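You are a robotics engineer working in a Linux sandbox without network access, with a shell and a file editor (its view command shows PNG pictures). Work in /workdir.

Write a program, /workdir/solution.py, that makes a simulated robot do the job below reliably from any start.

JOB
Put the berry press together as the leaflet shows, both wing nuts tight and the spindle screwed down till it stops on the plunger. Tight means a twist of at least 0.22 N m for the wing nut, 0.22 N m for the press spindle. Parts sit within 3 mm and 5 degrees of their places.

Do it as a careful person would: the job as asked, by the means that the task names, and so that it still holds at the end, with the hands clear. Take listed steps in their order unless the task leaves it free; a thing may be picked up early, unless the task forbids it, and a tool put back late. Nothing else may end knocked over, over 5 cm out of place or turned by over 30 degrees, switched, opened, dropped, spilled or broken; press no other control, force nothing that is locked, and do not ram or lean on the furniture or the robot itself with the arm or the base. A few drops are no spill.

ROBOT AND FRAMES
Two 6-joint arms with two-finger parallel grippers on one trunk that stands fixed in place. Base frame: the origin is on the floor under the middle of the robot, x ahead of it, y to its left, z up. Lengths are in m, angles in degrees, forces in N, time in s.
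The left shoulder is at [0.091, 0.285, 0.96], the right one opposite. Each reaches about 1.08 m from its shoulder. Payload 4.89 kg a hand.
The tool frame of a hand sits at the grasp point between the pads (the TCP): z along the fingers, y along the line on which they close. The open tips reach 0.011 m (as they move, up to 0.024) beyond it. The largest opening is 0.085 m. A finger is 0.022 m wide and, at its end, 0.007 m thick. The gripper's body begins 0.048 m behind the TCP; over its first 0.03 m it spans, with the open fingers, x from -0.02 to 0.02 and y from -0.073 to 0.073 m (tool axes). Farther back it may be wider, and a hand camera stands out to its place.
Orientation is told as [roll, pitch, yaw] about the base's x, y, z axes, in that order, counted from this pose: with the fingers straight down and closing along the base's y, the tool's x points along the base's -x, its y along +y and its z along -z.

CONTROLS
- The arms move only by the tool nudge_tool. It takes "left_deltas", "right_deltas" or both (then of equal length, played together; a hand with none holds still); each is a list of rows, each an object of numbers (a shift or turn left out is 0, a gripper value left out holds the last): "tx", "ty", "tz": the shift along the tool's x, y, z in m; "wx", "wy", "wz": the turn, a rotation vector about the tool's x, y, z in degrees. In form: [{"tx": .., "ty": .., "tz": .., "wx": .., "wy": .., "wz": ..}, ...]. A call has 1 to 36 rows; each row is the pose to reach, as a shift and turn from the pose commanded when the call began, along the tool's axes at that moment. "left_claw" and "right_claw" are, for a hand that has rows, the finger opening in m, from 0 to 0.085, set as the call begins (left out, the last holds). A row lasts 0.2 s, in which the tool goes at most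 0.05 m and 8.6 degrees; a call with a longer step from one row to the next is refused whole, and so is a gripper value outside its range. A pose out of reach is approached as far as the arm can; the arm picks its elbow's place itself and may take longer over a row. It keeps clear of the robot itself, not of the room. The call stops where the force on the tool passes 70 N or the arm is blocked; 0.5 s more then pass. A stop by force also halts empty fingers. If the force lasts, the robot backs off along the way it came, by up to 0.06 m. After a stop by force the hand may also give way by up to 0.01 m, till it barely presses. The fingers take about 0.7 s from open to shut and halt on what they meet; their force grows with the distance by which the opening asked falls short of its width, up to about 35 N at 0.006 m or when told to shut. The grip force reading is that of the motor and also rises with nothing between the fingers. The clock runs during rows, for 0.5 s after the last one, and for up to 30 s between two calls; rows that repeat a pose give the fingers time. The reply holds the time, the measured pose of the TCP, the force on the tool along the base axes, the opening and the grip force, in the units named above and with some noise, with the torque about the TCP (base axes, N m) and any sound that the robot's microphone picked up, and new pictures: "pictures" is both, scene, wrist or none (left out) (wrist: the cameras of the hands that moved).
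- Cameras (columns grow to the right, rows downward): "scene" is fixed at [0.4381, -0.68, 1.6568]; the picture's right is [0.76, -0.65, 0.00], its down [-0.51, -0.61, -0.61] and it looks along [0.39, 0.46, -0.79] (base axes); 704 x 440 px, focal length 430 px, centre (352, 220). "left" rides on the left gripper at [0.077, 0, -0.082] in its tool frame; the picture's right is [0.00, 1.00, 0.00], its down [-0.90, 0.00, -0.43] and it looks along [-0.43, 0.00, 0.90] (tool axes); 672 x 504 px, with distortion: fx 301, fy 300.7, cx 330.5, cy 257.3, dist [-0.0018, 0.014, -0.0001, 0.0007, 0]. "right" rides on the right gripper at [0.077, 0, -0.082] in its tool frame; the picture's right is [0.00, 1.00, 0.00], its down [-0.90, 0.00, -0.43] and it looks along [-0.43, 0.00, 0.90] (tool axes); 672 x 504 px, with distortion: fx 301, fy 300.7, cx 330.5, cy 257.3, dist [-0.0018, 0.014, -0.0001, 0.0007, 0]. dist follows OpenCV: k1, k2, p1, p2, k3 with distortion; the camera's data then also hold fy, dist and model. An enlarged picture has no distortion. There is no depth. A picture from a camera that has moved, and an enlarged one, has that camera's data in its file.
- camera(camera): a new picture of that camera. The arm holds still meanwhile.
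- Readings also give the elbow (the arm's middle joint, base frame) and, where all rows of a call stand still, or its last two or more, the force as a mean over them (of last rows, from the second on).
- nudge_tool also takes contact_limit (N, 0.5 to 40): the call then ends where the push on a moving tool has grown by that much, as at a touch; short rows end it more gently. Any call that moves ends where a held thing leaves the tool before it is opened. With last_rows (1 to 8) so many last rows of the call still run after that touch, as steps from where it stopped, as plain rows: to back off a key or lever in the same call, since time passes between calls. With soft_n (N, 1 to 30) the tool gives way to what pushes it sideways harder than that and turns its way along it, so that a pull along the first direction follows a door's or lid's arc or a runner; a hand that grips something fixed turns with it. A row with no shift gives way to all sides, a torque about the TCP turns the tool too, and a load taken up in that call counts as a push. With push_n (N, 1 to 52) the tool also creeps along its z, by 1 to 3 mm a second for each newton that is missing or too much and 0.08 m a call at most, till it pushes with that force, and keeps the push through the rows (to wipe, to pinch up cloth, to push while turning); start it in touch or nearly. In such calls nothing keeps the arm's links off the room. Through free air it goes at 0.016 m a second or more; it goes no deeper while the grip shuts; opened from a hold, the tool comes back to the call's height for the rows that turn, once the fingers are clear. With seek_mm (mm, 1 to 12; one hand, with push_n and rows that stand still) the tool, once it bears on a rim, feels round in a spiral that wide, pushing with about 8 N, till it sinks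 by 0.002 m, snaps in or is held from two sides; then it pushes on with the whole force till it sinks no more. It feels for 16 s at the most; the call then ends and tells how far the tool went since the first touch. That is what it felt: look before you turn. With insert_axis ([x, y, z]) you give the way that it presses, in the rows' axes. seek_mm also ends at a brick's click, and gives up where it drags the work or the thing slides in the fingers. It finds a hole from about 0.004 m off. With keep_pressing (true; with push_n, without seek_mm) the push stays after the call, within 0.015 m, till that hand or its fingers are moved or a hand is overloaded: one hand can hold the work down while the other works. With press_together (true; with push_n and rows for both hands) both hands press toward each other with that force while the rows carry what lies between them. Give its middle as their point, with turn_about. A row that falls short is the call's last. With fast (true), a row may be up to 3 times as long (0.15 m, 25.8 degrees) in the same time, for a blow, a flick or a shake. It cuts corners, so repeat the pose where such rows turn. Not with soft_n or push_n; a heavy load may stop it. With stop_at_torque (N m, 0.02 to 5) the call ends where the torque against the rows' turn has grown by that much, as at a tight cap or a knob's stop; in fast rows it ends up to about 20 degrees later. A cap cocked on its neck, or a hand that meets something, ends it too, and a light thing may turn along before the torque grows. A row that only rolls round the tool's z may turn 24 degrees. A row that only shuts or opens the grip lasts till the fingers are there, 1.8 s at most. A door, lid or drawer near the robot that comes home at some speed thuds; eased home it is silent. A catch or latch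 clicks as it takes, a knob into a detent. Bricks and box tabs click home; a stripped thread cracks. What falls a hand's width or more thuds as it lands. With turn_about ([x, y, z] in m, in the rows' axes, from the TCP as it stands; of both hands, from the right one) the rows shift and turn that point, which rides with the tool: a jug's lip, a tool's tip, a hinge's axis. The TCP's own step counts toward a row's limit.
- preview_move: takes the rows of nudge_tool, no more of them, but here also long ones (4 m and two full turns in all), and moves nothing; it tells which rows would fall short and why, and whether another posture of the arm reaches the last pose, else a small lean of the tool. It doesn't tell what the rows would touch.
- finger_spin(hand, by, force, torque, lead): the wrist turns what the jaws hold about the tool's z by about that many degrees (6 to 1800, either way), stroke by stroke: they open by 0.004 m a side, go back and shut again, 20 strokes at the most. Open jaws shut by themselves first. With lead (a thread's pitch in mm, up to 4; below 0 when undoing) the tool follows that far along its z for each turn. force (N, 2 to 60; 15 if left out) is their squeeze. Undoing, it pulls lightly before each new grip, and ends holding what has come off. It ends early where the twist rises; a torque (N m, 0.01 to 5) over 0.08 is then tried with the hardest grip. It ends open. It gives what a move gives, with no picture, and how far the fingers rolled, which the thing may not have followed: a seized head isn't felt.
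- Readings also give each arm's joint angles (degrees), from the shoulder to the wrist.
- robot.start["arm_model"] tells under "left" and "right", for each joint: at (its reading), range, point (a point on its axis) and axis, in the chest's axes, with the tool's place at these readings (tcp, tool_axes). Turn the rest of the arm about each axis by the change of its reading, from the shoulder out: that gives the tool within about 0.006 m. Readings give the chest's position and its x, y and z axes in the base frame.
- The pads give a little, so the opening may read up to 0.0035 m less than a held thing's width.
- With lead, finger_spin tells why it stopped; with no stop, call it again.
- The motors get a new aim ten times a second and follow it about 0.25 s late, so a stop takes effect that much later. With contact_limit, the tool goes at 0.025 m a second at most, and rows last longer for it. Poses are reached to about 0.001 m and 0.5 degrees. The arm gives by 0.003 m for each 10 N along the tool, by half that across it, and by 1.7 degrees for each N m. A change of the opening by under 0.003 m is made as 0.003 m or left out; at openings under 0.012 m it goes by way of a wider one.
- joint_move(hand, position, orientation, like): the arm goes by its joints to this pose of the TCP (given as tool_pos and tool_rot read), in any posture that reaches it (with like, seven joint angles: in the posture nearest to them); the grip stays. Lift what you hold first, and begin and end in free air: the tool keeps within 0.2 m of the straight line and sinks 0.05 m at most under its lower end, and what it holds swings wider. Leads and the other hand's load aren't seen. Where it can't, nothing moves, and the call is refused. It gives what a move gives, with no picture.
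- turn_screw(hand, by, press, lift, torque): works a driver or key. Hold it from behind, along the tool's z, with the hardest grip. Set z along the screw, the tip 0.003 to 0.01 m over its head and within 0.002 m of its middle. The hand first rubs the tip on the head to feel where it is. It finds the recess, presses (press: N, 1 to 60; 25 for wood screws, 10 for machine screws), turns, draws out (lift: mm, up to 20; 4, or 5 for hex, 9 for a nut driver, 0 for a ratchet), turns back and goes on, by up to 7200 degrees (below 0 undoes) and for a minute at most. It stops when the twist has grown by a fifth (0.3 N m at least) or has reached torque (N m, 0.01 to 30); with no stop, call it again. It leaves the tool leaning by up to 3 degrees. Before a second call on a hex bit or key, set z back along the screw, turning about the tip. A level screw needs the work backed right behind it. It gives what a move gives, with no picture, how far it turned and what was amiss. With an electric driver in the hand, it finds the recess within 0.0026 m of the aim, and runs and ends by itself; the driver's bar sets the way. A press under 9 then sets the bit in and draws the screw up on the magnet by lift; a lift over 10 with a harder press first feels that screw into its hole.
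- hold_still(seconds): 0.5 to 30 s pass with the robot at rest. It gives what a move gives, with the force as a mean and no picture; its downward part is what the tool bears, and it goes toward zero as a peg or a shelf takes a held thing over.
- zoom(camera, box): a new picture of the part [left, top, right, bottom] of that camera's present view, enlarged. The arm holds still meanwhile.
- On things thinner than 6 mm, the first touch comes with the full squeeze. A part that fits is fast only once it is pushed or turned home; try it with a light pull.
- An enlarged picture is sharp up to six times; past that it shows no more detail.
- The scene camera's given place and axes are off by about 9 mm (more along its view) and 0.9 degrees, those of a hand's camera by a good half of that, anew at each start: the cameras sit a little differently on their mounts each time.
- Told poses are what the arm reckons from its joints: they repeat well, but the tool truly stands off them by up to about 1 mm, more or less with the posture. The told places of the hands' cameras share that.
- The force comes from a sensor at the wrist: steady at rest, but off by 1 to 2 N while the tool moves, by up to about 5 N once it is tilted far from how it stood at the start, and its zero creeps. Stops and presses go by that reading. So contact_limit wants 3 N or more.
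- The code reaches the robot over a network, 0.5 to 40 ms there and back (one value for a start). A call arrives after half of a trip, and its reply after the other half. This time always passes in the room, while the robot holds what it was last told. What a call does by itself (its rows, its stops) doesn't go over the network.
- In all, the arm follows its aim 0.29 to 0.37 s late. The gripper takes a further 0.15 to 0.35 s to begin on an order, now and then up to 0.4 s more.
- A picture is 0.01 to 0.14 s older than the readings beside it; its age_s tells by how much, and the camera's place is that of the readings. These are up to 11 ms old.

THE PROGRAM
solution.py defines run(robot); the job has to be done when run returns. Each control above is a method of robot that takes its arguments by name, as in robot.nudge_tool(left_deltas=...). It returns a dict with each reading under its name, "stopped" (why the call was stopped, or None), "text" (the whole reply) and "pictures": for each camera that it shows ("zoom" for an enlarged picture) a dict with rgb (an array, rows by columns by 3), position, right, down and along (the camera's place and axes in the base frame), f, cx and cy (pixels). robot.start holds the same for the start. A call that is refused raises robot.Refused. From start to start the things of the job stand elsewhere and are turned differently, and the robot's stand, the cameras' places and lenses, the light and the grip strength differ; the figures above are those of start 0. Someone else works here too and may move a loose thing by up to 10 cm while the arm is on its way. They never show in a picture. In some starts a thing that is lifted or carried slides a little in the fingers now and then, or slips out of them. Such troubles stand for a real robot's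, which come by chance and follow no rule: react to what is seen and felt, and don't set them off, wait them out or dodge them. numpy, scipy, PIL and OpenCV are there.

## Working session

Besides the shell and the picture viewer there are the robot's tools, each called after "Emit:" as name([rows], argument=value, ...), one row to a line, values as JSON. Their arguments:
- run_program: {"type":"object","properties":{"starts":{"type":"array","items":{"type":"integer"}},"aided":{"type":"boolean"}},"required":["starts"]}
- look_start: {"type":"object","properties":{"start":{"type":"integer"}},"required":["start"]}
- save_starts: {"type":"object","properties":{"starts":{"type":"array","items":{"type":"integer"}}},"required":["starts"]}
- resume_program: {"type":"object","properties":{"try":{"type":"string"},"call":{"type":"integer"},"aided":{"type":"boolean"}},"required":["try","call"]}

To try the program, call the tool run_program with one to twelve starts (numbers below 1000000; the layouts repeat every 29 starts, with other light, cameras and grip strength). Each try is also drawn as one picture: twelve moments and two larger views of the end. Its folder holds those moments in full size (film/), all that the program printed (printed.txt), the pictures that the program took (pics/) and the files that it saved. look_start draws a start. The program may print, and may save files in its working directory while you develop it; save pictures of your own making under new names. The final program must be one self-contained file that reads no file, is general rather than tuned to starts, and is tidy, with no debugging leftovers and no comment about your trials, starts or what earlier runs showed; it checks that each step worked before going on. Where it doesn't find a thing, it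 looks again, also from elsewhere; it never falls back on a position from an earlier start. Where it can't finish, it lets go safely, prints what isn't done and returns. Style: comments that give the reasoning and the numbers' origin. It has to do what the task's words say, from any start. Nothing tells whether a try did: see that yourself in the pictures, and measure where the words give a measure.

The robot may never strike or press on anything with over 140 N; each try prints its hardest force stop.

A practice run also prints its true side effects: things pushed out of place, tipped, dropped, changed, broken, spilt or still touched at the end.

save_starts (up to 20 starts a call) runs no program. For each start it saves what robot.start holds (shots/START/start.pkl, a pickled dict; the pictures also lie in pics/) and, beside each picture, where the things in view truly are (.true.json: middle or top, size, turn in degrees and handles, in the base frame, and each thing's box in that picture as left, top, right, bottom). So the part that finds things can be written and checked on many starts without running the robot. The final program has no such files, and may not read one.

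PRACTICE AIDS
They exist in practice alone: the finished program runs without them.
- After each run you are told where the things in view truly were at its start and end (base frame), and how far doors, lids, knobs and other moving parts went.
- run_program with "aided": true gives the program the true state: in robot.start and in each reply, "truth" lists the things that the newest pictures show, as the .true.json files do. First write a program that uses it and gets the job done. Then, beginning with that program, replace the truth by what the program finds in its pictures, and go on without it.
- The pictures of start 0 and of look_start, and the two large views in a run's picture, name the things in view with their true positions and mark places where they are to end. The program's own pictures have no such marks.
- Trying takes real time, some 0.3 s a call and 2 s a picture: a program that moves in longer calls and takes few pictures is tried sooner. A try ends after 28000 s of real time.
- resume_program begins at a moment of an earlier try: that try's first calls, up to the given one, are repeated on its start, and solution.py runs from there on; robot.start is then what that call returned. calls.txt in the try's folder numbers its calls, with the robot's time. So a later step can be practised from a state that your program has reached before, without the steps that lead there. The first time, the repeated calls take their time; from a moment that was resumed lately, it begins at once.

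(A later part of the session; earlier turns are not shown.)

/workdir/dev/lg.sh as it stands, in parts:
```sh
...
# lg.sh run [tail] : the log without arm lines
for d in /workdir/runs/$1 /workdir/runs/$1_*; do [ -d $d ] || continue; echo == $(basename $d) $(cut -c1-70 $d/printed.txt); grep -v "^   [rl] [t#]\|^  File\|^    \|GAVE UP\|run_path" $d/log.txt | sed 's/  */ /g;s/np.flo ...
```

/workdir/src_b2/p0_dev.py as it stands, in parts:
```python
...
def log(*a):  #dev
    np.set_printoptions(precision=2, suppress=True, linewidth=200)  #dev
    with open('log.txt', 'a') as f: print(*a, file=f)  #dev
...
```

```bash
cd /workdir; cat /tmp/f3.txt | sed 's/np.float64//g'; cat > dev/st.sh <<'EOF'
#!/bin/bash
# st.sh run from to [arm] : the log between STEP from and STEP to
d=$(ls -d /workdir/runs/$1 2>/dev/null)
awk -v a=$2 -v b=$3 '/^STEP/{k=$2} k>=a && k<b' $d/log.txt | { [ -n "$4" ] && cat || grep -v "^   [rl] #"; } | sed 's/np.float64//g;s/  */ /g;s/\[ /[/g;s/ \]/]/g' | cut -c1-${W:-170}
EOF
chmod +x dev/st.sh; dev/st.sh 028_start0 15 16 a
```

```text
3 0 wing nut 0 16s None None [ 722. -102.  793.] 1 True [(0.61)]
3 1 wing nut 1 14s None None [741. 102. 749.] 119 True [(0.89)]
3 2 stave 4 18s [0.701, -0.142, 0.83] 1 [ 701. -142.  832.] 1 True [(0.84)]
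3 3 stave 6 15s [0.89, -0.266, 0.79] 0 [ 890. -266.  791.] 0 True [(0.83)]
3 4 stave 5 12s [0.807, 0.101, 0.778] 90 [806. 100. 779.] 90 True [(0.81)]
3 5 stave 7 7s [0.829, -0.092, 0.791] 90 [ 880. -128.  860.] 1 False ['other', 'other', (0.01)]
3 6 spindle 18s None None [800. -22. 765.] 68 True [(0.7)]
3 7 plunger 26s [0.783, -0.501, 0.772] 103 [ 711. -435.  940.] 0 False [(0.36), 'other']
3 8 hoop 24s [0.689, -0.275, 0.786] 35 [ 689. -275.  787.] 35 True [(0.89)]
3 9 crossbar 14s [0.974, -0.32, 0.753] 0 [ 973. -326.  755.] 0 True [(0.61)]
5 0 wing nut 0 27s None None [ 755. -237.  798.] 29 True [(0.53), 'other', 'other', 'other']
5 1 stave 4 23s [1.013, -0.274, 0.746] 90 [1012. -273.  746.] 90 True [(0.6)]
5 2 stave 6 18s [0.888, -0.467, 0.79] 0 [ 887. -466.  790.] 0 True [(0.65)]
5 3 stave 5 16s [0.793, 0.057, 0.79] 0 [793.  57. 790.] 0 True [(0.97)]
5 4 stave 7 19s [0.855, -0.402, 0.746] 90 [ 854. -400.  746.] 89 True [(0.7)]
5 5 spindle 17s None None [ 841. -511.  749.] 85 True [(0.68)]
5 6 plunger 24s [1.028, -0.392, 0.772] 103 [1027. -391.  771.] 103 True [(0.57)]
5 7 crossbar 11s [0.919, -0.593, 0.755] 90 [ 918. -591.  755.] 92 True [(0.57)]
11 0 wing nut 0 18s None None [ 730. -102.  790.] 79 True [(0.73)]
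11 1 wing nut 1 12s None None [1002. -385.  749.] 88 True [(0.87)]
11 2 stave 4 20s [0.891, -0.155, 0.83] 0 [ 891. -154.  830.] 0 True [(0.96)]
11 3 stave 6 15s [0.95, -0.185, 0.78] 48 [ 950. -184.  780.] 47 True [(0.81)]
11 4 stave 5 14s [0.817, 0.075, 0.746] 90 [817.  75. 746.] 90 True [(0.83)]
11 5 stave 7 15s [0.724, -0.204, 0.786] 90 [ 724. -203.  786.] 90 True [(0.65)]
11 6 spindle 18s None None [ 785. -374.  789.] 0 True [(0.8)]
11 7 plunger 17s [0.838, -0.46, 0.806] 12 [ 838. -458.  805.] 12 True [(0.75)]
11 8 crossbar 22s [0.807, 0.091, 0.759] 28 [807.  71. 760.] 28 True [(0.46), 'other']
STEP 15 call 419 real 896
 r #420 t711 [937.3 -478.6 942.4] err [-0.1 -0.3 0.3] [-0.1 -0.2 0.] F [-0.2 0.1 0.3] Tz 0.020 w 49.9 
 r #421 t713 [936.4 -478. 942.4] err [-0.9 0.5 0.2] [-0.1 -0.1 0.] F [0. 0. 0.3] Tz 0.010 w 85.1 c85 
sight crossbar 131 [906. -476.] [906.1 -476.2 738.8 0. 0. 99.3] from last [-0. 0.] 0.84 1.0
TAKE right crossbar [906.1 -476.2 738.8 0. 0. 99.3] -> [760.1 -108.1 919.4 0. 0. 67.5] grip [0. 0. 39.3 142.8 109.6 -0.] 0.038
 r #424 t716 [936.4 -478. 942.4] err [-0.9 0.5 0.2] [-0.1 -0.1 0.] F [-0.2 -0.1 0.4] Tz 0.020 w 38.4 c38 
 r #425 t717 [905.2 -475.7 818.5] err [-0.9 0.5 0.4] [0. 0.2 -0.] F [0.1 -0.4 -0.2] Tz 0.020 w 38.4 
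refit crossbar 132 [906.2 -476. 738.8 0. 0. 99.3] moved [0.1 0.2 -0.] 0.86
 r #427 t718 [906.1 -476.2 798.6] err [-0.1 -0.3 0.5] [0. 0.2 -0.] F [0.1 -1. 0.3] Tz 0.020 w 38.4 
 r #428 t720 [905.7 -476. 778.2] err [-0.5 -0.1 0.1] [0. 0.2 -0.] F [0.2 -0.1 0.4] Tz 0.030 w 38.4 {'contact_limit': 6} 
 r #429 t722 [905.7 -475.9 778.7] err [-0.2 0.1 0.6] [0. 0.1 -0.1] F [0. 0.1 1.8] Tz -0.040 w 26.9 c0 
 r #430 t723 [905.9 -475.6 797.7] err [-0. 0.4 -0.4] [0. 0.1 -0.] F [0. -0.5 -4.6] Tz 0.020 w 25.9 
in hand crossbar 133 [0.6 0.4 0.6 0.1 -0.8 -0.3] 0.35
 way 6 3.72 [906. -476. 798.] [906. -476. 998.] [760. -109. 998.]
 r #432 t728 [759.5 -107.4 996.7] err [-0.5 1.1 -1.2] [-0.2 -0.1 0.1] F [0.1 -0.4 -4.2] Tz 0.020 w 25.9 
in hand crossbar 134 [-0.3 -0.1 0.7 -0. 0.6 -0.2] 0.36 0.41 0.33 0.35 0.37
 r #434 t729 [759.6 -108.8 998.7] err [-0.2 -0.6 0.1] [-0.1 -0.1 -0.2] F [0.2 -0.8 -4.1] Tz 0.020 w 25.9 
 r #435 t730 [759.6 -108.8 998.6] err [-0.2 -0.6 0.] [-0.1 -0.1 -0.2] F [0. -0.7 -3.9] Tz 0.030 w 25.9 
 r #436 t732 [760.2 -108.7 991.5] err [0.4 -0.5 33.4] [-0.1 -0.1 -0.2] F [0.1 -0.5 -2.3] Tz 0.000 w 25.9 {'contact_limit': 9} the force on the tool changed by as much as 
short 30.9
 r #437 t733 [760.1 -108.7 994.] err [-0.1 0. -0.5] [-0. 0. -0.] F [0.2 -0.1 -4.5] Tz 0.020 w 25.9 
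 r #438 t734 [761.1 -108.4 994.] err [0. -0.2 -0.5] [0.3 0.1 0.2] F [0.2 -0.4 -4.2] Tz 0.020 w 25.9 
 r #439 t735 [761. -108.2 991.1] err [-0.1 0. 33.] [0.3 -0. 0.2] F [0. 0. -1.7] Tz 0.040 w 25.9 {'contact_limit': 9} the force on the tool changed by as much as was asked
short 30.5
 r #440 t736 [760.9 -108.2 993.9] err [-0.1 0. -0.2] [0.1 0.1 -0.] F [0.1 -0.4 -4.6] Tz 0.030 w 25.9 
 r #441 t737 [758.4 -108.5 994.2] err [-0.1 -0.3 0.1] [0.3 -0. 0.2] F [0.4 -0.7 -4.6] Tz 0.030 w 25.9 
 r #442 t739 [758.3 -108.2 990.8] err [-0.2 0. 32.7] [-0.1 -0.1 0.2] F [-0.2 0.4 -1.7] Tz 0.000 w 25.9 {'contact_limit': 9} the force on the tool changed by as much as wa
short 30.2
 r #443 t740 [758.5 -108.4 993.6] err [0.2 -0.2 -0.2] [0.1 0.1 -0.] F [0.2 -0.2 -4.5] Tz 0.030 w 25.9 
 r #444 t741 [760.1 -106.5 993.6] err [-0.3 0.6 -0.2] [0. -0. -0.4] F [0. -0.9 -4.6] Tz 0.020 w 25.9 
 r #445 t742 [760.2 -106.5 993.7] err [-0.2 0.6 -0.1] [0. -0. -0.3] F [0. -0.9 -4.5] Tz 0.020 w 25.9 
 r #446 t743 [760.5 -107.8 994.] err [0.1 -0.7 0.2] [0. -0. 0.2] F [0. -0.3 -4.4] Tz 0.020 w 25.9 
 r #447 t744 [760.8 -107.9 990.5] err [0.4 -0.8 32.4] [0. -0. 0.2] F [-0.3 -0.1 -1.8] Tz 0.040 w 25.9 {'contact_limit': 9} the force on the tool changed by as much as was
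short 29.9
 r #448 t745 [760.7 -108.1 993.3] err [-0.1 -0.2 -0.2] [-0. 0. -0.] F [0.1 -0.2 -4.2] Tz 0.020 w 25.9 
 r #449 t746 [758.9 -108.8 993.9] err [-0.2 0.6 0.4] [0. -0. 0.2] F [0. 0.3 -4.5] Tz 0.020 w 25.9 
 r #450 t747 [759.1 -108.8 993.4] err [-0. 0.6 -0.1] [0. -0. -0.4] F [-0.4 0. -4.1] Tz 0.030 w 25.9 
 r #451 t748 [759.4 -108.8 990.9] err [0.3 0.6 32.8] [0. -0. -0.3] F [0.1 0. -1.6] Tz 0.050 w 25.9 {'contact_limit': 9} the force on the tool changed by as much as was as
short 30.3
 r #452 t750 [759.3 -109. 993.4] err [-0.1 -0.2 -0.5] [-0. 0. -0.] F [-0.5 -0.3 -4.4] Tz 0.010 w 25.9 
 r #453 t751 [759.3 -107.7 993.9] err [0.2 -0.6 0.] [0. -0. 0.2] F [0. -0.5 -4.4] Tz 0.020 w 25.9 
 r #454 t752 [758.4 -106.9 993.8] err [-0.7 0.2 -0.1] [0. -0. 0.2] F [-0.1 -0.5 -4.6] Tz 0.020 w 25.9 
 r #455 t753 [758.5 -106.9 993.7] err [-0.6 0.2 -0.2] [0. -0. 0.2] F [0. -0.4 -4.6] Tz 0.020 w 25.9 
 r #456 t754 [758.8 -106.7 990.7] err [-0.3 0.4 32.6] [0. -0. 0.1] F [-0.1 0.1 -1.6] Tz -0.010 w 25.9 {'contact_limit': 9} the force on the tool changed by as much as was
short 30.1
 r #457 t755 [758.7 -106.8 993.4] err [-0.1 -0.1 -0.3] [-0. 0. 0.1] F [-0.2 -0.2 -3.9] Tz 0.010 w 25.9 
 r #458 t756 [761.2 -110. 993.5] err [0.8 -0.6 -0.2] [-0.1 0.5 -0.2] F [0.1 -0.3 -4.5] Tz 0.010 w 25.9 
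 r #459 t757 [760.6 -109.7 993.9] err [0.2 -0.3 0.2] [-0.1 0.5 -0.2] F [-0.1 -0.4 -4.4] Tz 0.030 w 25.9 
 r #460 t759 [760.7 -109.7 990.8] err [0.3 -0.3 32.7] [-0.1 -0.2 -0.2] F [-0.3 -0.1 -2.5] Tz 0.010 w 25.9 {'contact_limit': 9} the force on the tool changed by as much as
short 30.2
 r #461 t760 [760.6 -109.5 993.5] err [-0.1 0.2 -0.3] [0.1 0. -0.] F [-0.3 -0.4 -4.5] Tz 0.020 w 25.9 
 r #462 t761 [761.8 -107. 993.1] err [-0.1 -0. -0.7] [0.3 0.2 0.3] F [0. -0.2 -4.3] Tz 0.030 w 25.9 
 r #463 t762 [762. -106.7 993.5] err [0.1 0.3 -0.3] [-0.2 0.2 -0.1] F [0. -0.4 -4.1] Tz 0.020 w 25.9 
 r #464 t763 [762.3 -106.9 990.7] err [0.4 0.1 32.6] [-0.1 0.2 -0.1] F [-0.8 -0.4 -2.] Tz 0.030 w 25.9 {'contact_limit': 9} the force on the tool changed by as much as wa
short 30.1
 r #465 t764 [762.2 -106.7 993.3] err [-0.1 0.2 -0.4] [-0.1 0.1 0.] F [-0.1 -0.3 -4.3] Tz 0.020 w 25.9 
 r #466 t765 [757.4 -109.4 993.9] err [-0.2 0.1 0.2] [-0.1 0.2 -0.1] F [-0.2 0.2 -4.4] Tz 0.020 w 25.9 
 r #467 t766 [757.4 -109.3 990.6] err [-0.2 0.2 32.5] [-0.1 0.2 -0.1] F [-0.5 -0.5 -1.8] Tz 0.030 w 25.9 {'contact_limit': 9} the force on the tool changed by as much as 
short 30.0
 r #468 t768 [757. -110.2 993.1] err [-0.4 -0.9 -0.5] [-0.1 0.1 0.] F [-0.1 -0.6 -4.5] Tz 0.010 w 25.9 
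 r #469 t769 [759.6 -105.6 994.] err [-0.2 0.1 0.4] [0.2 -0.1 -0.1] F [-0.2 -0.8 -4.5] Tz 0.020 w 25.9 
 r #470 t770 [759.5 -105.7 990.7] err [-0.3 0. 32.6] [0. -0. -0.1] F [-0.1 -0.1 -2.3] Tz 0.040 w 25.9 {'contact_limit': 9} the force on the tool changed by as much as was
short 30.1
 r #471 t771 [759.7 -105.9 993.4] err [0.2 -0.2 -0.3] [0.2 -0. -0.] F [-0.3 -0.3 -4.4] Tz 0.010 w 25.9 
 r #472 t772 [759.6 -110.8 994.] err [-0.2 -0.1 0.3] [0.2 -0.1 0.4] F [0. 0. -4.4] Tz 0.030 w 25.9 
 r #473 t773 [759.9 -110.8 990.7] err [0.1 -0.1 32.6] [0.2 -0.2 0.4] F [-0.2 0.1 -1.2] Tz 0.020 w 25.9 {'contact_limit': 9} the force on the tool changed by as much as wa
short 30.1
 r #474 t774 [759.9 -110.8 993.4] err [0. 0. -0.3] [0.1 0.1 -0.] F [-0.2 -0.6 -4.1] Tz 0.010 w 25.9 
 r #475 t775 [757.6 -107.5 994.1] err [0. -0.5 0.4] [-0.2 0.2 -0.1] F [-0.5 -0.6 -4.2] Tz 0.010 w 25.9 
 r #476 t776 [757.9 -106.2 993.2] err [0.3 0.8 -0.5] [-0.2 0.2 -0.1] F [-0.1 -0.7 -4.2] Tz 0.020 w 25.9 
 r #477 t778 [757.2 -106.9 993.9] err [-0.4 0.1 0.2] [-0.1 -0.3 -0.1] F [-0.1 -0.3 -4.2] Tz 0.020 w 25.9 
 r #478 t779 [757.4 -107.2 990.6] err [-0.2 -0.2 32.5] [-0.2 -0.3 -0.1] F [0.7 -0.6 -1.8] Tz 0.050 w 25.9 {'contact_limit': 9} the force on the tool changed by as much as
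short 30.0
 r #479 t780 [757.4 -106.9 993.5] err [0. 0.3 -0.1] [0.1 -0.1 -0.] F [0.2 -0.7 -4.1] Tz 0.030 w 25.9 
 r #480 t781 [761.9 -109.8 993.3] err [-0. -0.3 -0.3] [0.2 0.1 -0.1] F [-0.5 -0.2 -4.] Tz 0.020 w 25.9 
 r #481 t782 [762. -109.8 990.7] err [0.1 -0.3 32.6] [0.1 0.1 -0.1] F [-0.2 0.1 -1.1] Tz -0.010 w 25.9 {'contact_limit': 9} the force on the tool changed by as much as wa
short 30.1
 r #482 t783 [759.8 -108.1 998.4] err [0. 0.1 -0.2] [0.2 0.1 -0.1] F [-0.4 -0.9 -4.1] Tz 0.010 w 25.9 
MISHAP the crossbar 0 call 482 the crossbar would not go into its place 
 way 6 3.73 [760. -108. 998.] [906. -476. 998.] [906. -476. 800.]
 r #483 t788 [906.9 -475.5 800.5] err [0.9 0.8 0.5] [-0.1 -0.1 0.1] F [-0.1 -0.4 -3.6] Tz 0.020 w 25.9 
in hand crossbar 135 [-0.3 -0.1 0.6 -0.3 0.8 -0.] 0.4 0.43 0.4 0.37 0.45
 r #485 t789 [905.8 -476.3 800.2] err [0.1 -0.2 -0.4] [0.1 0.3 0.1] F [0.4 -0.1 -3.8] Tz 0.030 w 25.9 
 r #486 t791 [906.2 -476.5 779.2] err [0.5 -0.4 1.1] [-0. 0. 0.] F [0.4 -0.5 -2.8] Tz 0.000 w 25.9 {'contact_limit': 9} 
short -1.4
 r #487 t792 [906.2 -476.6 778.3] err [0.2 -0.3 -0.3] [-0. 0. 0.] F [0. 0.1 0.5] Tz 0.030 w 38.4 c38 
 r #488 t794 [905.3 -475.9 818.8] err [-0.4 0.2 0.2] [-0. 0. 0.] F [-0.1 -0.5 0.1] Tz 0.010 w 38.4 
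 r #489 t799 [783.4 -97.6 1025.] err [-0. -0. -0.5] [-0.2 -0.1 -0.2] F [-0.2 -0.5 0.1] Tz 0.010 w 38.4 
 r #490 t801 [783.4 -97.6 1025.] err [-0. -0. -0.2] [-0.1 -0. -0.1] F [-0.3 -0.6 0.3] Tz 0.010 w 85.1 c85 
 r #492 t804 [758.3 -83.7 1025.] err [0. -1.1 -0.5] [0.1 -0.2 0.1] F [0.3 -0.2 -0.1] Tz 0.020 w 85.1 
 r #494 t808 [777.9 -127. 1025.3] err [0. -0.7 -0.2] [-0.1 0. 0.1] F [-0.1 -0.2 -0.1] Tz 0.020 w 85.1 
pan 136 [760.1 -108.1 739.3 -0. -0. -112.4] moved [0. 0. -0.1] 0.65
 r #496 t813 [881.4 -487.3 983.2] err [-0.4 0.7 -0.4] [0. 0.1 0.1] F [-0.2 -0.3 -0.3] Tz 0.030 w 85.1 
 r #498 t816 [885.7 -412.8 974.7] err [0.1 0.4 -0.3] [-0. 0.1 -0.2] F [-0.3 -0.5 -0.7] Tz 0.060 w 85.1 
 r #500 t819 [895.5 -475.2 985.5] err [-0.3 -0. 0.4] [0.1 -0.1 0.3] F [0.1 0.1 -0.5] Tz 0.020 w 85.1 
 r #502 t821 [806.3 -469.2 960.5] err [0.5 0. 0.] [0. 0.1 -0.2] F [-0.4 0.6 -0.4] Tz 0.000 w 85.1 
 r #504 t824 [876.7 -535.5 974.5] err [-0.6 -0.2 -0.5] [-0.1 -0.1 -0.] F [0.2 0.8 0.2] Tz 0.020 w 85.1 
 r #506 t827 [883.6 -460.8 984.1] err [0.1 0.1 0.5] [0.1 0. -0.2] F [-0.3 -0.6 0.] Tz 0.020 w 85.1 
hunt crossbar 139 6 (0.15, array([906.2, -476. , 738.8])) (0.57, array([913.9, -475.2, 757.2])) (-0.27, array([922.6, -606.3, 21.])) (-0.27, array([922.6, -606.3, 21.]))
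 r #508 t837 [883. -486.7 978.6] err [0.4 0.2 0.2] [-0.1 0.2 0.1] F [0.2 -0.1 0.2] Tz 0.000 w 85.1 
 r #509 t838 [883. -488.5 978.3] err [0.5 -0.2 0.2] [-0.1 0.2 0.2] F [-0.2 0.1 -0.1] Tz 0.020 w 85.1 
 r #511 t841 [882.1 -405.6 967.2] err [0.3 0.4 0.2] [0. -0.2 0.2] F [-0.2 -0.7 -1.4] Tz 0.060 w 85.1 
 r #513 t845 [928.3 -479.2 977.6] err [-0.8 -0.2 -0.6] [0.1 0.1 0.1] F [-0.2 -0.4 -0.2] Tz 0.030 w 85.1 
 r #515 t847 [792.8 -469.6 950.3] err [-0.4 0.2 -0.3] [-0. 0. -0.3] F [-0.1 0.7 -0.8] Tz -0.010 w 85.1 
 r #517 t850 [872.6 -544.1 966.9] err [0.4 0.9 -0.] [-0.1 0.1 -0.1] F [0. 0.8 0.2] Tz 0.010 w 85.1 
 r #519 t853 [884.3 -463.8 978.4] err [0.2 0. 0.3] [0. -0.1 0.3] F [0.1 -0.3 -0.1] Tz 0.020 w 85.1 
inspect crossbar 145 6 [913.9 -475.2 757.2] [908.1 -484.2 740. -0.9 0.9 -74.1] tilt 1 0.58
TAKE right crossbar [908.1 -484.2 740. -0.9 0.9 -74.1] -> [760.1 -108.1 919.4 -0. -0. -112.4] grip [-0. -0. 39.3 -109.6 142.8 0.] 0.038
 r #521 t868 [884.3 -464. 978.4] err [0.1 -0.2 0.1] [0. -0.1 0.] F [0.1 -0.5 -0.2] Tz 0.010 w 37.8 c38 
 r #522 t873 [909.6 -484. 819.3] err [-0.2 -0. 0.] [0.1 0.3 -0.] F [0.1 -0.1 -0.1] Tz 0.020 w 37.8 
refit crossbar 151 [907.3 -481.3 740. -0.9 0.9 -73.9] moved [-0.8 2.9 -0.] 0.59
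 r #524 t874 [908.8 -481.1 799.3] err [0.2 -0. 0.1] [0.1 -0.2 -0.1] F [0.1 -0.2 0.4] Tz 0.020 w 37.8 
 r #525 t876 [908.5 -481.6 779.8] err [0.3 -0.5 0.6] [0.1 -0.1 -0.1] F [0.1 -0.4 0.5] Tz 0.020 w 37.8 {'contact_limit': 6} 
 r #526 t877 [908.5 -481.7 779.3] err [0.2 -0.3 -0.2] [0. -0.1 -0.2] F [-0.1 -0.1 0.] Tz -0.060 w 25.9 c0 
 r #527 t878 [908.4 -481.7 799.2] err [0.1 -0.3 -0.3] [0. -0.1 -0.] F [-0.1 0. -4.6] Tz 0.020 w 25.9 {'contact_limit': 12} 
in hand crossbar 152 [0.3 0.2 0.6 0.2 -0.2 0.3] 0.34
 way 5 4.05 [908. -482. 799.] [880. -545. 997.] [760. -109. 997.]
 r #529 t884 [759.4 -108.5 996.9] err [-0.7 0.5 -0.5] [0.3 0. 0.1] F [0.3 -0.4 -4.4] Tz 0.020 w 25.9 
in hand crossbar 153 [0.5 0.1 2.2 -0.1 -0. -0.2] 0.38 0.44 0.39 0.29 0.31
 r #531 t885 [760.8 -109.2 999.2] err [0.3 0.2 -0.3] [-0.1 0.2 0.2] F [0.3 0. -4.4] Tz 0.020 w 25.9 
 r #532 t886 [761.1 -109. 991.3] err [0.6 0.4 32.3] [-0.1 0.2 0.2] F [0.1 -0.4 -2.5] Tz 0.010 w 25.9 {'contact_limit': 9} the force on the tool changed by as much as was 
short 29.8
 r #533 t888 [760.9 -108.9 993.7] err [-0.2 0.1 -0.6] [-0.1 0.1 0.] F [0.2 -0.6 -4.7] Tz 0.020 w 25.9 
 r #534 t889 [761.4 -109.3 994.4] err [-0.4 0.1 0.1] [-0.1 -0.4 -0.3] F [-0.3 -0.4 -3.6] Tz 0.020 w 25.9 
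 r #535 t890 [761.6 -109.3 991.] err [-0.2 0.1 32.] [0. -0.5 -0.3] F [-0.2 -0.4 -1.7] Tz 0.010 w 25.9 {'contact_limit': 9} the force on the tool changed by as much as was
short 29.5
 r #536 t891 [761.5 -109.2 993.8] err [-0.1 0.1 -0.2] [-0.1 0.1 -0.] F [0.3 0. -4.7] Tz 0.020 w 25.9 
 r #537 t892 [759.3 -109.5 994.2] err [0.1 -0.1 0.2] [-0.2 0.3 -0.3] F [0.4 -0.1 -4.4] Tz 0.010 w 25.9 
 r #538 t893 [759.4 -109.4 990.9] err [0.2 0. 31.9] [-0. -0. -0.3] F [-0.1 -0.4 -1.8] Tz 0.040 w 25.9 {'contact_limit': 9} the force on the tool changed by as much as was
short 29.4
 r #539 t894 [759. -110. 993.8] err [-0.4 -0.6 -0.1] [-0.1 0.1 0.] F [0. -0.4 -4.8] Tz 0.010 w 25.9 
 r #540 t895 [760.4 -108.2 993.3] err [-0.7 0.1 -0.6] [-0.1 0. 0.2] F [0.1 -0.5 -4.2] Tz 0.020 w 25.9 
 r #541 t896 [760.7 -108.3 994.2] err [-0.4 -0. 0.3] [-0.1 0. 0.2] F [0.2 -0.4 -4.4] Tz 0.020 w 25.9 
 r #542 t898 [760.7 -108.3 990.8] err [-0.4 -0. 31.8] [-0.1 -0.1 0.2] F [0. -0.5 -2.3] Tz 0.030 w 25.9 {'contact_limit': 9} the force on the tool changed by as much as wa
< truncated lines 163-169 >
...3] err [-0.1 -0.2 -0.4] [0. 0. -0.] F [0.2 -0.4 -4.5] Tz 0.020 w 25.9 
 r #548 t904 [760.1 -108.7 993.8] err [0.3 -0.4 0.1] [0.1 0.1 0.] F [0.1 -0.4 -5.] Tz 0.020 w 25.9 
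 r #549 t906 [760.3 -108.4 990.7] err [0.5 -0.1 31.7] [0.1 0.1 0.] F [0.5 -0.4 -2.2] Tz 0.010 w 25.9 {'contact_limit': 9} the force on the tool changed by as much as was 
short 29.2
 r #550 t907 [760.1 -108.6 993.4] err [-0.2 -0.2 -0.3] [-0. 0. -0.] F [0.5 -0.3 -4.7] Tz 0.030 w 25.9 
 r #551 t908 [761.3 -110.6 994.1] err [0.2 -0.1 0.4] [0.1 0.1 0.] F [0.5 -0.3 -4.4] Tz 0.010 w 25.9 
 r #552 t909 [761.2 -110.6 990.7] err [0.1 -0.1 31.7] [0. -0.1 0.] F [0.3 -0.5 -3.6] Tz 0.000 w 25.9 {'contact_limit': 9} the force on the tool changed by as much as was 
short 29.2
 r #553 t910 [761.3 -110.7 993.3] err [0.1 -0.1 -0.4] [0. 0. -0.] F [0. -0.7 -4.5] Tz 0.010 w 25.9 
 r #554 t911 [761.8 -108.6 994.] err [-0.8 -0.4 0.3] [0. -0.1 0.] F [0.1 -0.9 -4.4] Tz 0.020 w 25.9 
 r #555 t912 [762.5 -107.7 993.4] err [-0.1 0.5 -0.3] [0. -0.1 0.] F [0.2 -0.9 -4.5] Tz 0.020 w 25.9 
 r #556 t914 [762.8 -107.8 990.8] err [0.2 0.4 31.8] [0. -0.1 0.] F [0.2 0.1 -2.3] Tz -0.050 w 25.9 {'contact_limit': 9} the force on the tool changed by as much as was a
short 29.3
 r #557 t914 [762.9 -107.5 993.3] err [0.1 0.3 -0.5] [0. 0. -0.] F [0.5 -0.7 -4.6] Tz 0.010 w 25.9 
 r #558 t916 [758.1 -111. 993.6] err [-0.2 -0.3 -0.2] [-0.4 0.2 0.] F [-0.1 -0.2 -4.6] Tz 0.030 w 25.9 
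 r #559 t917 [758.3 -110.7 990.8] err [-0. -0. 31.8] [-0.3 0.1 0.] F [-0.1 -0.5 -1.6] Tz 0.030 w 25.6 {'contact_limit': 9} the force on the tool changed by as much as was
short 29.3
 r #560 t918 [758.3 -110.8 993.5] err [0. -0.1 -0.3] [-0.1 0.1 0.] F [0.1 -0.1 -4.1] Tz 0.010 w 25.6 
 r #561 t919 [760.6 -107.2 994.] err [0.1 -0.3 0.2] [0.3 0.3 0.] F [-0.1 -0.5 -4.4] Tz 0.020 w 25.6 
 r #562 t920 [760.6 -107.2 990.6] err [0.1 -0.3 31.6] [0.1 0.3 0.] F [0.1 -0.1 -1.8] Tz -0.010 w 25.6 {'contact_limit': 9} the force on the tool changed by as much as was
short 29.1
 r #563 t921 [760.8 -107.3 993.1] err [0.2 -0.1 -0.5] [-0. 0. -0.] F [0.1 -0.4 -4.2] Tz 0.010 w 25.6 
 r #564 t922 [759.8 -111.7 993.7] err [-0.7 0.2 0.1] [0.1 0.3 0.] F [0.1 -0.1 -4.4] Tz 0.020 w 25.6 
 r #565 t923 [759.7 -111.7 994.2] err [-0.8 0.2 0.6] [0.2 -0.4 0.] F [0.3 -0.1 -4.3] Tz 0.020 w 25.6 
 r #566 t924 [760.5 -111.7 993.7] err [0. 0.2 0.1] [0.1 0.3 0.] F [-0.1 -0.2 -4.7] Tz 0.020 w 25.6 
 r #567 t926 [760.9 -111.7 990.7] err [0.4 0.2 31.7] [0.1 0.3 0.] F [-0.2 -0.2 -2.1] Tz 0.070 w 25.6 {'contact_limit': 9} the force on the tool changed by as much as was 
short 29.2
 r #568 t927 [760.7 -111.8 993.3] err [-0.2 -0.1 -0.4] [-0. 0. -0.] F [0.4 -0.3 -4.7] Tz 0.020 w 25.6 
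 r #569 t928 [758.6 -108.3 994.3] err [0.3 -0.1 0.6] [-0.2 -0.1 -0.5] F [0. -0.2 -4.4] Tz 0.000 w 25.6 
 r #570 t929 [758.3 -108. 993.2] err [-0. 0.2 -0.5] [-0.2 -0.1 0.] F [0.2 -0.1 -4.] Tz 0.010 w 25.6 
 r #571 t930 [758.4 -108. 990.7] err [0.1 0.2 31.7] [-0.2 -0.1 0.] F [0.3 0.1 -1.9] Tz -0.030 w 25.6 {'contact_limit': 9} the force on the tool changed by as much as was 
short 29.2
 r #572 t931 [758.3 -108. 993.4] err [-0.1 0. -0.3] [0. 0. -0.] F [0.3 -0.1 -4.1] Tz 0.020 w 25.6 
 r #573 t932 [762.5 -111.2 993.3] err [-0.1 -0.5 -0.4] [0.4 -0.1 0.] F [-0.2 -0.5 -4.4] Tz 0.020 w 25.6 
 r #574 t933 [762.6 -111. 993.2] err [-0. -0.3 -0.5] [0.1 0.3 0.] F [0.2 0. -4.5] Tz 0.020 w 25.6 
 r #575 t934 [761.9 -110.5 993.7] err [-0.7 0.2 0.] [0.1 0.3 0.] F [0.3 -0.2 -4.6] Tz 0.020 w 25.6 
 r #576 t936 [762.2 -110.4 990.7] err [-0.4 0.3 31.7] [-0.1 0.2 0.] F [0.1 -0.4 -1.9] Tz 0.010 w 25.6 {'contact_limit': 9} the force on the tool changed by as much as was
short 29.2
 r #577 t937 [760.9 -109.3 999.1] err [0.4 0.1 -0.4] [0. -0.5 0.] F [0.1 -0.3 -5.] Tz 0.010 w 25.6 
MISHAP the crossbar 1 call 577 the crossbar would not go into its place 
 way 5 4.05 [761. -109. 999.] [881. -546. 999.] [909. -482. 802.]
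 r #578 t942 [908.4 -481.9 801.3] err [-0.9 0.1 -0.8] [-0. -0.1 -0.2] F [0.1 -0.7 -3.8] Tz 0.020 w 25.6 
in hand crossbar 154 [-0.4 -0.3 0.4 -0.2 0.4 -0.4] 0.37 0.4 0.36 0.33 0.37
 r #580 t943 [908.5 -482.1 802.8] err [-0.4 -0.5 0.3] [-0.1 -0.1 -0.1] F [0.5 -0.8 -4.4] Tz 0.010 w 25.6 
 r #581 t944 [909.2 -481.4 802.1] err [0.3 0.2 -0.4] [-0.1 -0.1 -0.1] F [0.7 -0.7 -4.3] Tz 0.010 w 25.6 
 r #582 t946 [909.3 -481.8 779.9] err [0.4 -0.2 -0.1] [0.2 0.3 -0.1] F [0.1 -0.7 -4.4] Tz 0.030 w 25.6 {'contact_limit': 9} 
short -2.6
 r #583 t947 [909. -481.6 780.3] err [-0.1 0.1 0.4] [0.1 0.1 -0.1] F [0.1 -0.9 0.] Tz 0.030 w 38.4 c38 
 r #584 t949 [909.3 -481.7 820.3] err [-0.6 -0. 0.4] [0.1 0.1 -0.1] F [0.4 -0.5 -0.5] Tz 0.010 w 38.4 
 r #585 t953 [781.5 -97.8 1026.] err [-1.9 -0.2 0.6] [-0. 0.1 0.2] F [0.3 -0.6 -0.3] Tz 0.030 w 38.4 
 r #586 t955 [781.6 -98. 1026.1] err [0.1 -0.2 0.1] [0. -0.1 -0.1] F [0.5 -0.5 -0.4] Tz 0.030 w 85.1 c85 
 r #588 t958 [758.1 -83.2 1025.3] err [-0.1 -0.6 -0.1] [0.3 -0.3 -0.] F [0.6 -0.3 -0.3] Tz 0.020 w 85.1 
 r #590 t962 [777.8 -126.5 1025.3] err [-0.1 -0.2 -0.1] [-0.2 -0.1 -0.1] F [-0.1 -0.5 -0.4] Tz 0.010 w 85.1 
pan 155 [760.1 -108.1 739.3 -0. -0. -112.3] moved [-0. 0. -0.1] 0.68
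 r #592 t967 [988.9 -397.9 941.6] err [1.1 0.9 -0.] [0.2 0.1 -0.2] F [-0.2 -0.2 -0.6] Tz 0.020 w 85.1 
sight spindle 159 [978. -398.] [979.7 -398.5 747.7 0. 0. 89.7] from last [-0. 1.] 0.68 0.84
 r #595 t972 [420.3 -621.8 937.9] err [0.3 -1.8 -1.9] [-0.1 -0.3 0.1] F [0.1 -0.6 -0.3] Tz 0.020 w 85.1 
 l #596 t979 [969.6 224.1 837.] err [-0.3 -0.4 -1.] [0.1 0.2 -0.] F [-1.4 0. 0.4] Tz 0.020 w 19.8 
 l #597 t981 [969.5 224.4 837.] err [-0.2 0.1 -0.5] [0. 0.1 -0.] F [-1.1 0.4 0.5] Tz 0.010 w 85.1 c85 
sight wing nut 0 161 [1016. 184.] [1016.1 170.3 748.4 -0.5 123.9 128.3] from last [-0. 2.] 0.74 0.99
 l #600 t986 [710.5 158.7 847.3] err [0.3 0.4 0.] [-0. -0.1 0.] F [-0.2 0.5 -0.3] Tz 0.020 w 85.1 
sight wing nut 1 163 [674. 172.] [678. 179.6 748.6 68.2 -63.1 -44.] from last [7. -4.] 0.6 0.99
 l #603 t992 [420.1 619.5 939.3] err [0.1 -0.5 -0.5] [-0. 0.1 0.1] F [-0.7 -0.1 0.2] Tz 0.000 w 85.1 
 r #604 t998 [882.9 -492.4 982.6] err [-0.3 0.8 -1.] [0.1 0.3 0.2] F [0.4 -0.5 -0.2] Tz 0.020 w 85.1 
 r #606 t1001 [887.9 -418.9 975.] err [0.5 -0.5 0.] [-0.2 -0.2 -0.3] F [0.2 -0.7 -1.3] Tz 0.050 w 85.1 
 r #608 t1004 [896.9 -480.2 984.9] err [-0.3 0.2 -0.1] [-0.1 0. 0.1] F [0.3 -0.5 -0.4] Tz 0.030 w 85.1 
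 r #610 t1006 [807.2 -474.3 960.8] err [-0.1 -0.4 0.3] [-0.1 0. -0.2] F [0.4 0.7 -1.] Tz -0.010 w 85.1 
 r #612 t1010 [878.5 -539.7 974.9] err [0.1 0.7 -0.1] [0.4 -0.2 0.1] F [0.3 0.7 -0.4] Tz 0.020 w 85.1 
 r #614 t1013 [885.2 -466. 983.6] err [0.1 0.1 -0.] [-0.1 -0.1 0.2] F [0.9 -0.6 -0.7] Tz 0.020 w 85.1 
hunt crossbar 164 6 (0.15, array([907.3, -481.3, 740.])) (0.55, array([911.4, -481. , 758.9])) (-0.31, array([964.8, -621.1, 56.4])) (-0.31, array([964.8, -621.1, 56.4]))
 r #616 t1023 [880.4 -494.1 980.4] err [0.3 -0.3 -0.2] [-0.2 0.1 -0.2] F [0.3 -0.1 -0.8] Tz 0.010 w 85.1 
 r #617 t1024 [880.2 -495.6 980.6] err [0.3 -0.3 0.2] [-0.2 0.1 -0.] F [0.5 -0.8 -0.5] Tz 0.020 w 85.1 
 r #619 t1027 [880.1 -412.7 969.1] err [0.3 0.3 -0.2] [-0. 0.1 -0.1] F [0.3 -0.7 -1.2] Tz 0.020 w 85.1 
 r #621 t1031 [926.4 -486.5 980.] err [-0.1 -0.2 -0.4] [0.1 -0.2 0.1] F [0.3 0. -0.5] Tz 0.020 w 85.1 
 r #623 t1033 [790.1 -475.3 952.9] err [-0.5 0.6 -0.1] [0.1 0.2 -0.4] F [0.6 0.1 -1.1] Tz 0.020 w 85.1 
 r #625 t1036 [869.4 -551.6 970.] err [0.4 0.2 0.8] [-0.3 -0.2 0.1] F [0.1 0.4 -0.3] Tz 0.020 w 85.1 
 r #627 t1039 [882. -470.5 980.3] err [0.4 0.3 -0.1] [0.2 -0.2 0.3] F [0.5 -0.4 -0.2] Tz 0.020 w 85.1 
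inspect crossbar 170 6 [911.4 -481. 758.9] [908.8 -488.4 740.6 1.5 1.7 112.6] tilt 2 0.59
TAKE right crossbar [908.8 -488.4 740.6 1.5 1.7 112.6] -> [760.1 -108.1 919.4 0. 0. 67.7] grip [0. 0. 39.3 155.9 90. -0.] 0.038
 r #629 t1056 [881.9 -470.6 980.3] err [0.1 0.1 -0.] [0.1 -0.1 0.] F [0.3 -0.3 -0.2] Tz 0.020 w 38.1 c38 
 r #630 t1061 [910.5 -488.4 819.8] err [-0.8 -0.7 -0.] [0.1 0.1 -0.1] F [0.6 -0.3 -0.4] Tz 0.020 w 38.1 
refit crossbar 176 [907.6 -485.8 740.7 1.5 1.7 112.7] moved [-1.2 2.6 0.1] 0.66
 r #632 t1062 [909.6 -485.2 800.6] err [0.1 0. 0.6] [0.1 0.1 -0.2] F [0.3 -0.4 -0.4] Tz 0.030 w 38.1 
 r #633 t1064 [908.6 -485.8 779.9] err [-0.3 -0.4 -0.1] [0.1 0.1 -0.2] F [0.4 -0.2 -0.4] Tz 0.020 w 38.1 {'contact_limit': 6} 
 r #634 t1065 [908.6 -485.5 780.2] err [-0.1 0.1 0.2] [0.2 0. -0.] F [-0.1 1.2 0.2] Tz 0.080 w 26.9 c0 
 r #635 t1066 [908.3 -485.9 800.1] err [-0.4 -0.3 0.1] [0. 0.1 -0.1] F [-0.1 -0.1 -4.6] Tz 0.000 w 25.9 {'contact_limit': 12} 
in hand crossbar 177 [-0.3 -0.2 0. 0.1 0.4 0.7] 0.29
 way 6 3.77 [909. -486. 800.] [909. -486. 997.] [760. -108. 997.]
 r #637 t1072 [758.5 -107.5 995.3] err [-1.3 0.4 -1.5] [-0.1 -0.1 0.5] F [0.3 -0.8 -4.5] Tz 0.030 w 25.9 
in hand crossbar 178 [0.3 0.1 6.2 -1.2 -1.2 0.3] 0.39 0.34 0.49 0.48 0.43
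 r #639 t1073 [759.9 -108.3 1002.9] err [-0.2 -0. -0.1] [-0.2 -0.1 -0.3] F [0.3 -0.6 -5.] Tz 0.000 w 25.9 
 r #640 t1074 [760.2 -108.2 992.8] err [0.1 0.1 30.3] [-0.1 -0.2 -0.3] F [0.3 -0.2 -2.9] Tz -0.010 w 25.9 {'contact_limit': 9} the force on the tool changed by as much as
short 27.8
 r #641 t1076 [760.2 -108.2 995.4] err [0. 0. -0.4] [-0.1 0.1 0.] F [0. -0.3 -4.8] Tz 0.020 w 25.9 
 r #642 t1077 [760.9 -108.6 995.8] err [-0.5 -0.3 0.] [0.2 0.3 0.2] F [-0.1 0. -4.8] Tz 0.020 w 25.9 
 r #643 t1078 [760.9 -108.6 995.7] err [-0.5 -0.3 -0.1] [0.2 0.3 0.2] F [0.2 0.2 -4.9] Tz 0.020 w 25.9 
 r #644 t1079 [761.5 -107.9 995.4] err [0.1 0.4 -0.4] [-0.2 -0.1 0.2] F [0.3 -0.4 -4.6] Tz 0.020 w 25.9 
 r #645 t1080 [761.7 -108. 992.7] err [0.3 0.3 30.2] [-0.2 -0.1 0.2] F [-0.4 -0.7 -2.3] Tz 0.010 w 25.9 {'contact_limit': 9} the force on the tool changed by as much as w
short 27.7
 r #646 t1081 [761.8 -108.1 995.3] err [0.1 -0.1 -0.4] [-0.1 0.1 0.] F [0.5 -0.3 -5.] Tz 0.020 w 25.9 
 r #647 t1082 [758.4 -108.3 995.7] err [-0.4 -0. 0.] [0.2 -0.4 -0.3] F [0.3 -0.2 -4.5] Tz 0.020 w 25.9 
 r #648 t1083 [758.1 -108.4 992.7] err [-0.7 -0.1 30.2] [0.2 -0.4 -0.3] F [0.1 -0.6 -1.6] Tz 0.040 w 25.6 {'contact_limit': 9} the force on the tool changed by as much as
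short 27.7
 r #649 t1084 [758.3 -108.4 995.2] err [0.2 0. -0.5] [-0.1 0.1 0.] F [0.4 -0.3 -4.6] Tz 0.020 w 25.6 
 r #650 t1086 [761.6 -107.3 996.] err [0.8 -0.1 0.3] [0.1 0.4 0.2] F [0.3 -0.9 -4.5] Tz 0.020 w 25.6 
 r #651 t1087 [760.5 -106.5 995.4] err [-0.3 0.7 -0.3] [-0.2 0. 0.2] F [-0.2 -0.6 -4.6] Tz 0.020 w 25.6 
 r #652 t1088 [760.7 -106.5 995.5] err [-0.1 0.7 -0.2] [-0.2 0. 0.2] F [-0.1 -0.5 -4.5] Tz 0.020 w 25.6 
 r #653 t1089 [761.1 -107.7 992.6] err [0.3 -0.5 30.1] [-0.1 -0.4 0.1] F [0.1 -0.4 -3.] Tz 0.010 w 25.9 {'contact_limit': 9} the force on the tool changed by as much as w
short 27.6
 r #654 t1090 [761. -107.8 995.5] err [-0.1 -0.1 -0.1] [-0.1 0.7 0.] F [0.5 -0.2 -4.9] Tz 0.010 w 25.9 
 r #655 t1091 [759.3 -108.3 995.1] err [-0.2 1.1 -0.5] [0.1 0.1 -0.3] F [0.3 -0.1 -4.9] Tz 0.020 w 25.9 
 r #656 t1092 [759.4 -109.8 995.5] err [-0.1 -0.4 -0.1] [0.1 0.1 -0.3] F [0. -0.4 -4.5] Tz 0.020 w 25.9 
 r #657 t1094 [759.9 -109.6 992.4] err [0.4 -0.2 29.9] [0.1 0. -0.3] F [0.3 -0.3 -2.5] Tz 0.010 w 25.9 {'contact_limit': 9} the force on the tool changed by as much as wa
short 27.4
 r #658 t1094 [760. -109.7 994.7] err [0.1 -0.1 -0.7] [-0.1 0.1 0.] F [0.4 -0.6 -5.2] Tz 0.020 w 25.9 
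 r #659 t1096 [759. -107.7 995.7] err [-0.5 -0.5 0.3] [0.1 0.1 0.2] F [0.3 -0.6 -4.9] Tz 0.020 w 25.9 
 r #660 t1097 [758.8 -106.1 995.3] err [-0.7 1.1 -0.1] [0.1 0.1 0.3] F [0.4 -0.7 -4.6] Tz 0.010 w 25.9 
 r #661 t1098 [759.7 -106.9 995.8] err [0.2 0.3 0.4] [0.1 0.1 0.2] F [0.3 -0.5 -4.8] Tz 0.010 w 25.9 
 r #662 t1099 [760.1 -107.2 992.2] err [0.6 -0. 29.7] [0.1 0.1 0.2] F [0.4 -0.3 -3.2] Tz -0.010 w 25.9 {'contact_limit': 9} the force on the tool changed by as much as wa
short 27.2
 r #663 t1100 [759.8 -107.3 995.1] err [-0.3 -0.1 -0.1] [-0. 0. -0.] F [0.4 -0.3 -4.9] Tz 0.010 w 25.9 
 r #664 t1101 [759.9 -109.2 995.1] err [-0.9 0.2 -0.1] [-0.3 -0.3 -0.2] F [0.4 -0.6 -4.4] Tz 0.020 w 25.9 
 r #665 t1102 [759.8 -109.2 995.] err [-1. 0.2 -0.2] [-0.3 -0.3 -0.2] F [0.5 -0.5 -4.6] Tz 0.030 w 25.9 
 r #666 t1103 [760.5 -109.9 995.6] err [-0.3 -0.5 0.4] [0. 0.2 -0.3] F [0.4 -0.2 -4.6] Tz 0.010 w 25.9 
 r #667 t1105 [761.7 -109.5 992.1] err [0.9 -0.1 29.6] [0.1 0.1 -0.3] F [-0.1 -0.5 -2.2] Tz 0.050 w 25.9 {'contact_limit': 9} the force on the tool changed by as much as 
short 27.1
 r #668 t1106 [761.4 -109.3 994.8] err [-0.3 0.2 -0.3] [-0.1 0.1 0.1] F [0.4 0.1 -4.6] Tz 0.030 w 25.9 
 r #669 t1107 [762.3 -107.1 994.6] err [0. -0.1 -0.5] [-0.1 0.1 0.2] F [0.3 -0.3 -4.5] Tz 0.010 w 25.9 
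 r #670 t1108 [762.1 -107.5 992.1] err [-0.2 -0.5 29.6] [0.1 0.1 0.2] F [0.5 -0.7 -2.1] Tz 0.040 w 25.9 {'contact_limit': 9} the force on the tool changed by as much as w
short 27.1
 r #671 t1109 [762.4 -107. 994.8] err [0.3 0.5 -0.3] [-0.1 0.1 0.1] F [0.2 -0.5 -4.7] Tz -0.010 w 25.9 
 r #672 t1110 [757.5 -109.8 994.7] err [-0.5 -0.3 -0.4] [-0.1 0.1 0.2] F [0.6 -0.3 -4.7] Tz 0.020 w 25.9 
 r #673 t1111 [757.1 -109.4 994.7] err [-0.9 0.1 -0.4] [0.1 -0.4 -0.1] F [0.4 -0.7 -4.5] Tz 0.020 w 25.9 
 r #674 t1112 [757.9 -108.7 995.4] err [-0.1 0.8 0.3] [0. -0.3 -0.1] F [0.1 -0.4 -4.6] Tz 0.010 w 25.9 
 r #675 t1114 [757.2 -109.7 992.1] err [-0.8 -0.2 29.6] [0.1 -0.4 -0.1] F [0.3 -0.4 -3.] Tz 0.030 w 25.9 {'contact_limit': 9} the force on the tool changed by as much as 
short 27.1
 r #676 t1115 [757.8 -109.2 994.7] err [0.6 0.5 -0.4] [-0.1 0.1 0.] F [0.2 -0.6 -4.8] Tz 0.020 w 25.9 
 r #677 t1116 [760.9 -106. 994.5] err [0.8 -0.2 -0.6] [-0. 0.3 -0.1] F [0.3 -0.4 -4.6] Tz 0.020 w 25.9 
 r #678 t1117 [760.2 -105.3 995.3] err [0.1 0.5 0.2] [-0.1 0.3 -0.1] F [0. -0.4 -4.9] Tz 0.020 w 25.9 
 r #679 t1118 [760.3 -105.3 992.] err [0.2 0.5 29.5] [0. 0.3 -0.1] F [0.7 -0.2 -1.9] Tz -0.030 w 25.9 {'contact_limit': 9} the force on the tool changed by as much as was
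short 27.0
 r #680 t1119 [760.3 -105.2 994.6] err [0. 0.1 -0.4] [-0.1 0. 0.] F [0.5 -0.1 -4.7] Tz 0.010 w 25.9 
 r #681 t1120 [760.2 -111.2 994.7] err [0.1 -0.4 -0.3] [0. -0.2 0.2] F [0.3 0.3 -4.9] Tz 0.010 w 25.9 
 r #682 t1121 [760.4 -110.9 991.6] err [0.3 -0.1 29.1] [0. -0.2 0.3] F [0.1 -0.2 -2.5] Tz 0.030 w 25.9 {'contact_limit': 9} the force on the tool changed by as much as wa
short 26.6
 r #683 t1122 [760.4 -111.1 994.4] err [0. -0.2 -0.2] [-0.1 0.1 0.] F [0.4 -0.2 -4.8] Tz 0.010 w 25.9 
 r #684 t1124 [757.6 -107.1 994.5] err [-0.4 -0.1 -0.1] [0. -0.2 -0.2] F [-0.1 0.1 -4.9] Tz 0.020 w 25.9 
 r #685 t1126 [758.2 -107.9 963.9] err [0.2 -0.9 1.4] [0.2 -0.3 -0.4] F [1.8 -2.3 -2.4] Tz -0.180 w 25.9 {'contact_limit': 9} 
short -1.1
 r #686 t1127 [757.4 -107.3 963.] err [-0.8 0.6 -0.9] [-0.4 0.3 0.5] F [0.7 -0.3 -0.7] Tz 0.030 w 38.4 c38 
 r #687 t1128 [758.9 -107.5 1002.3] err [-0.2 0.9 -1.6] [-0.3 0.3 0.5] F [0.5 -0.3 -0.7] Tz 0.010 w 38.4 
refit crossbar 179 [759.6 -104.3 919.5 -1.8 -1. 67.4] moved [1.6 2.5 0.1] 0.37
```

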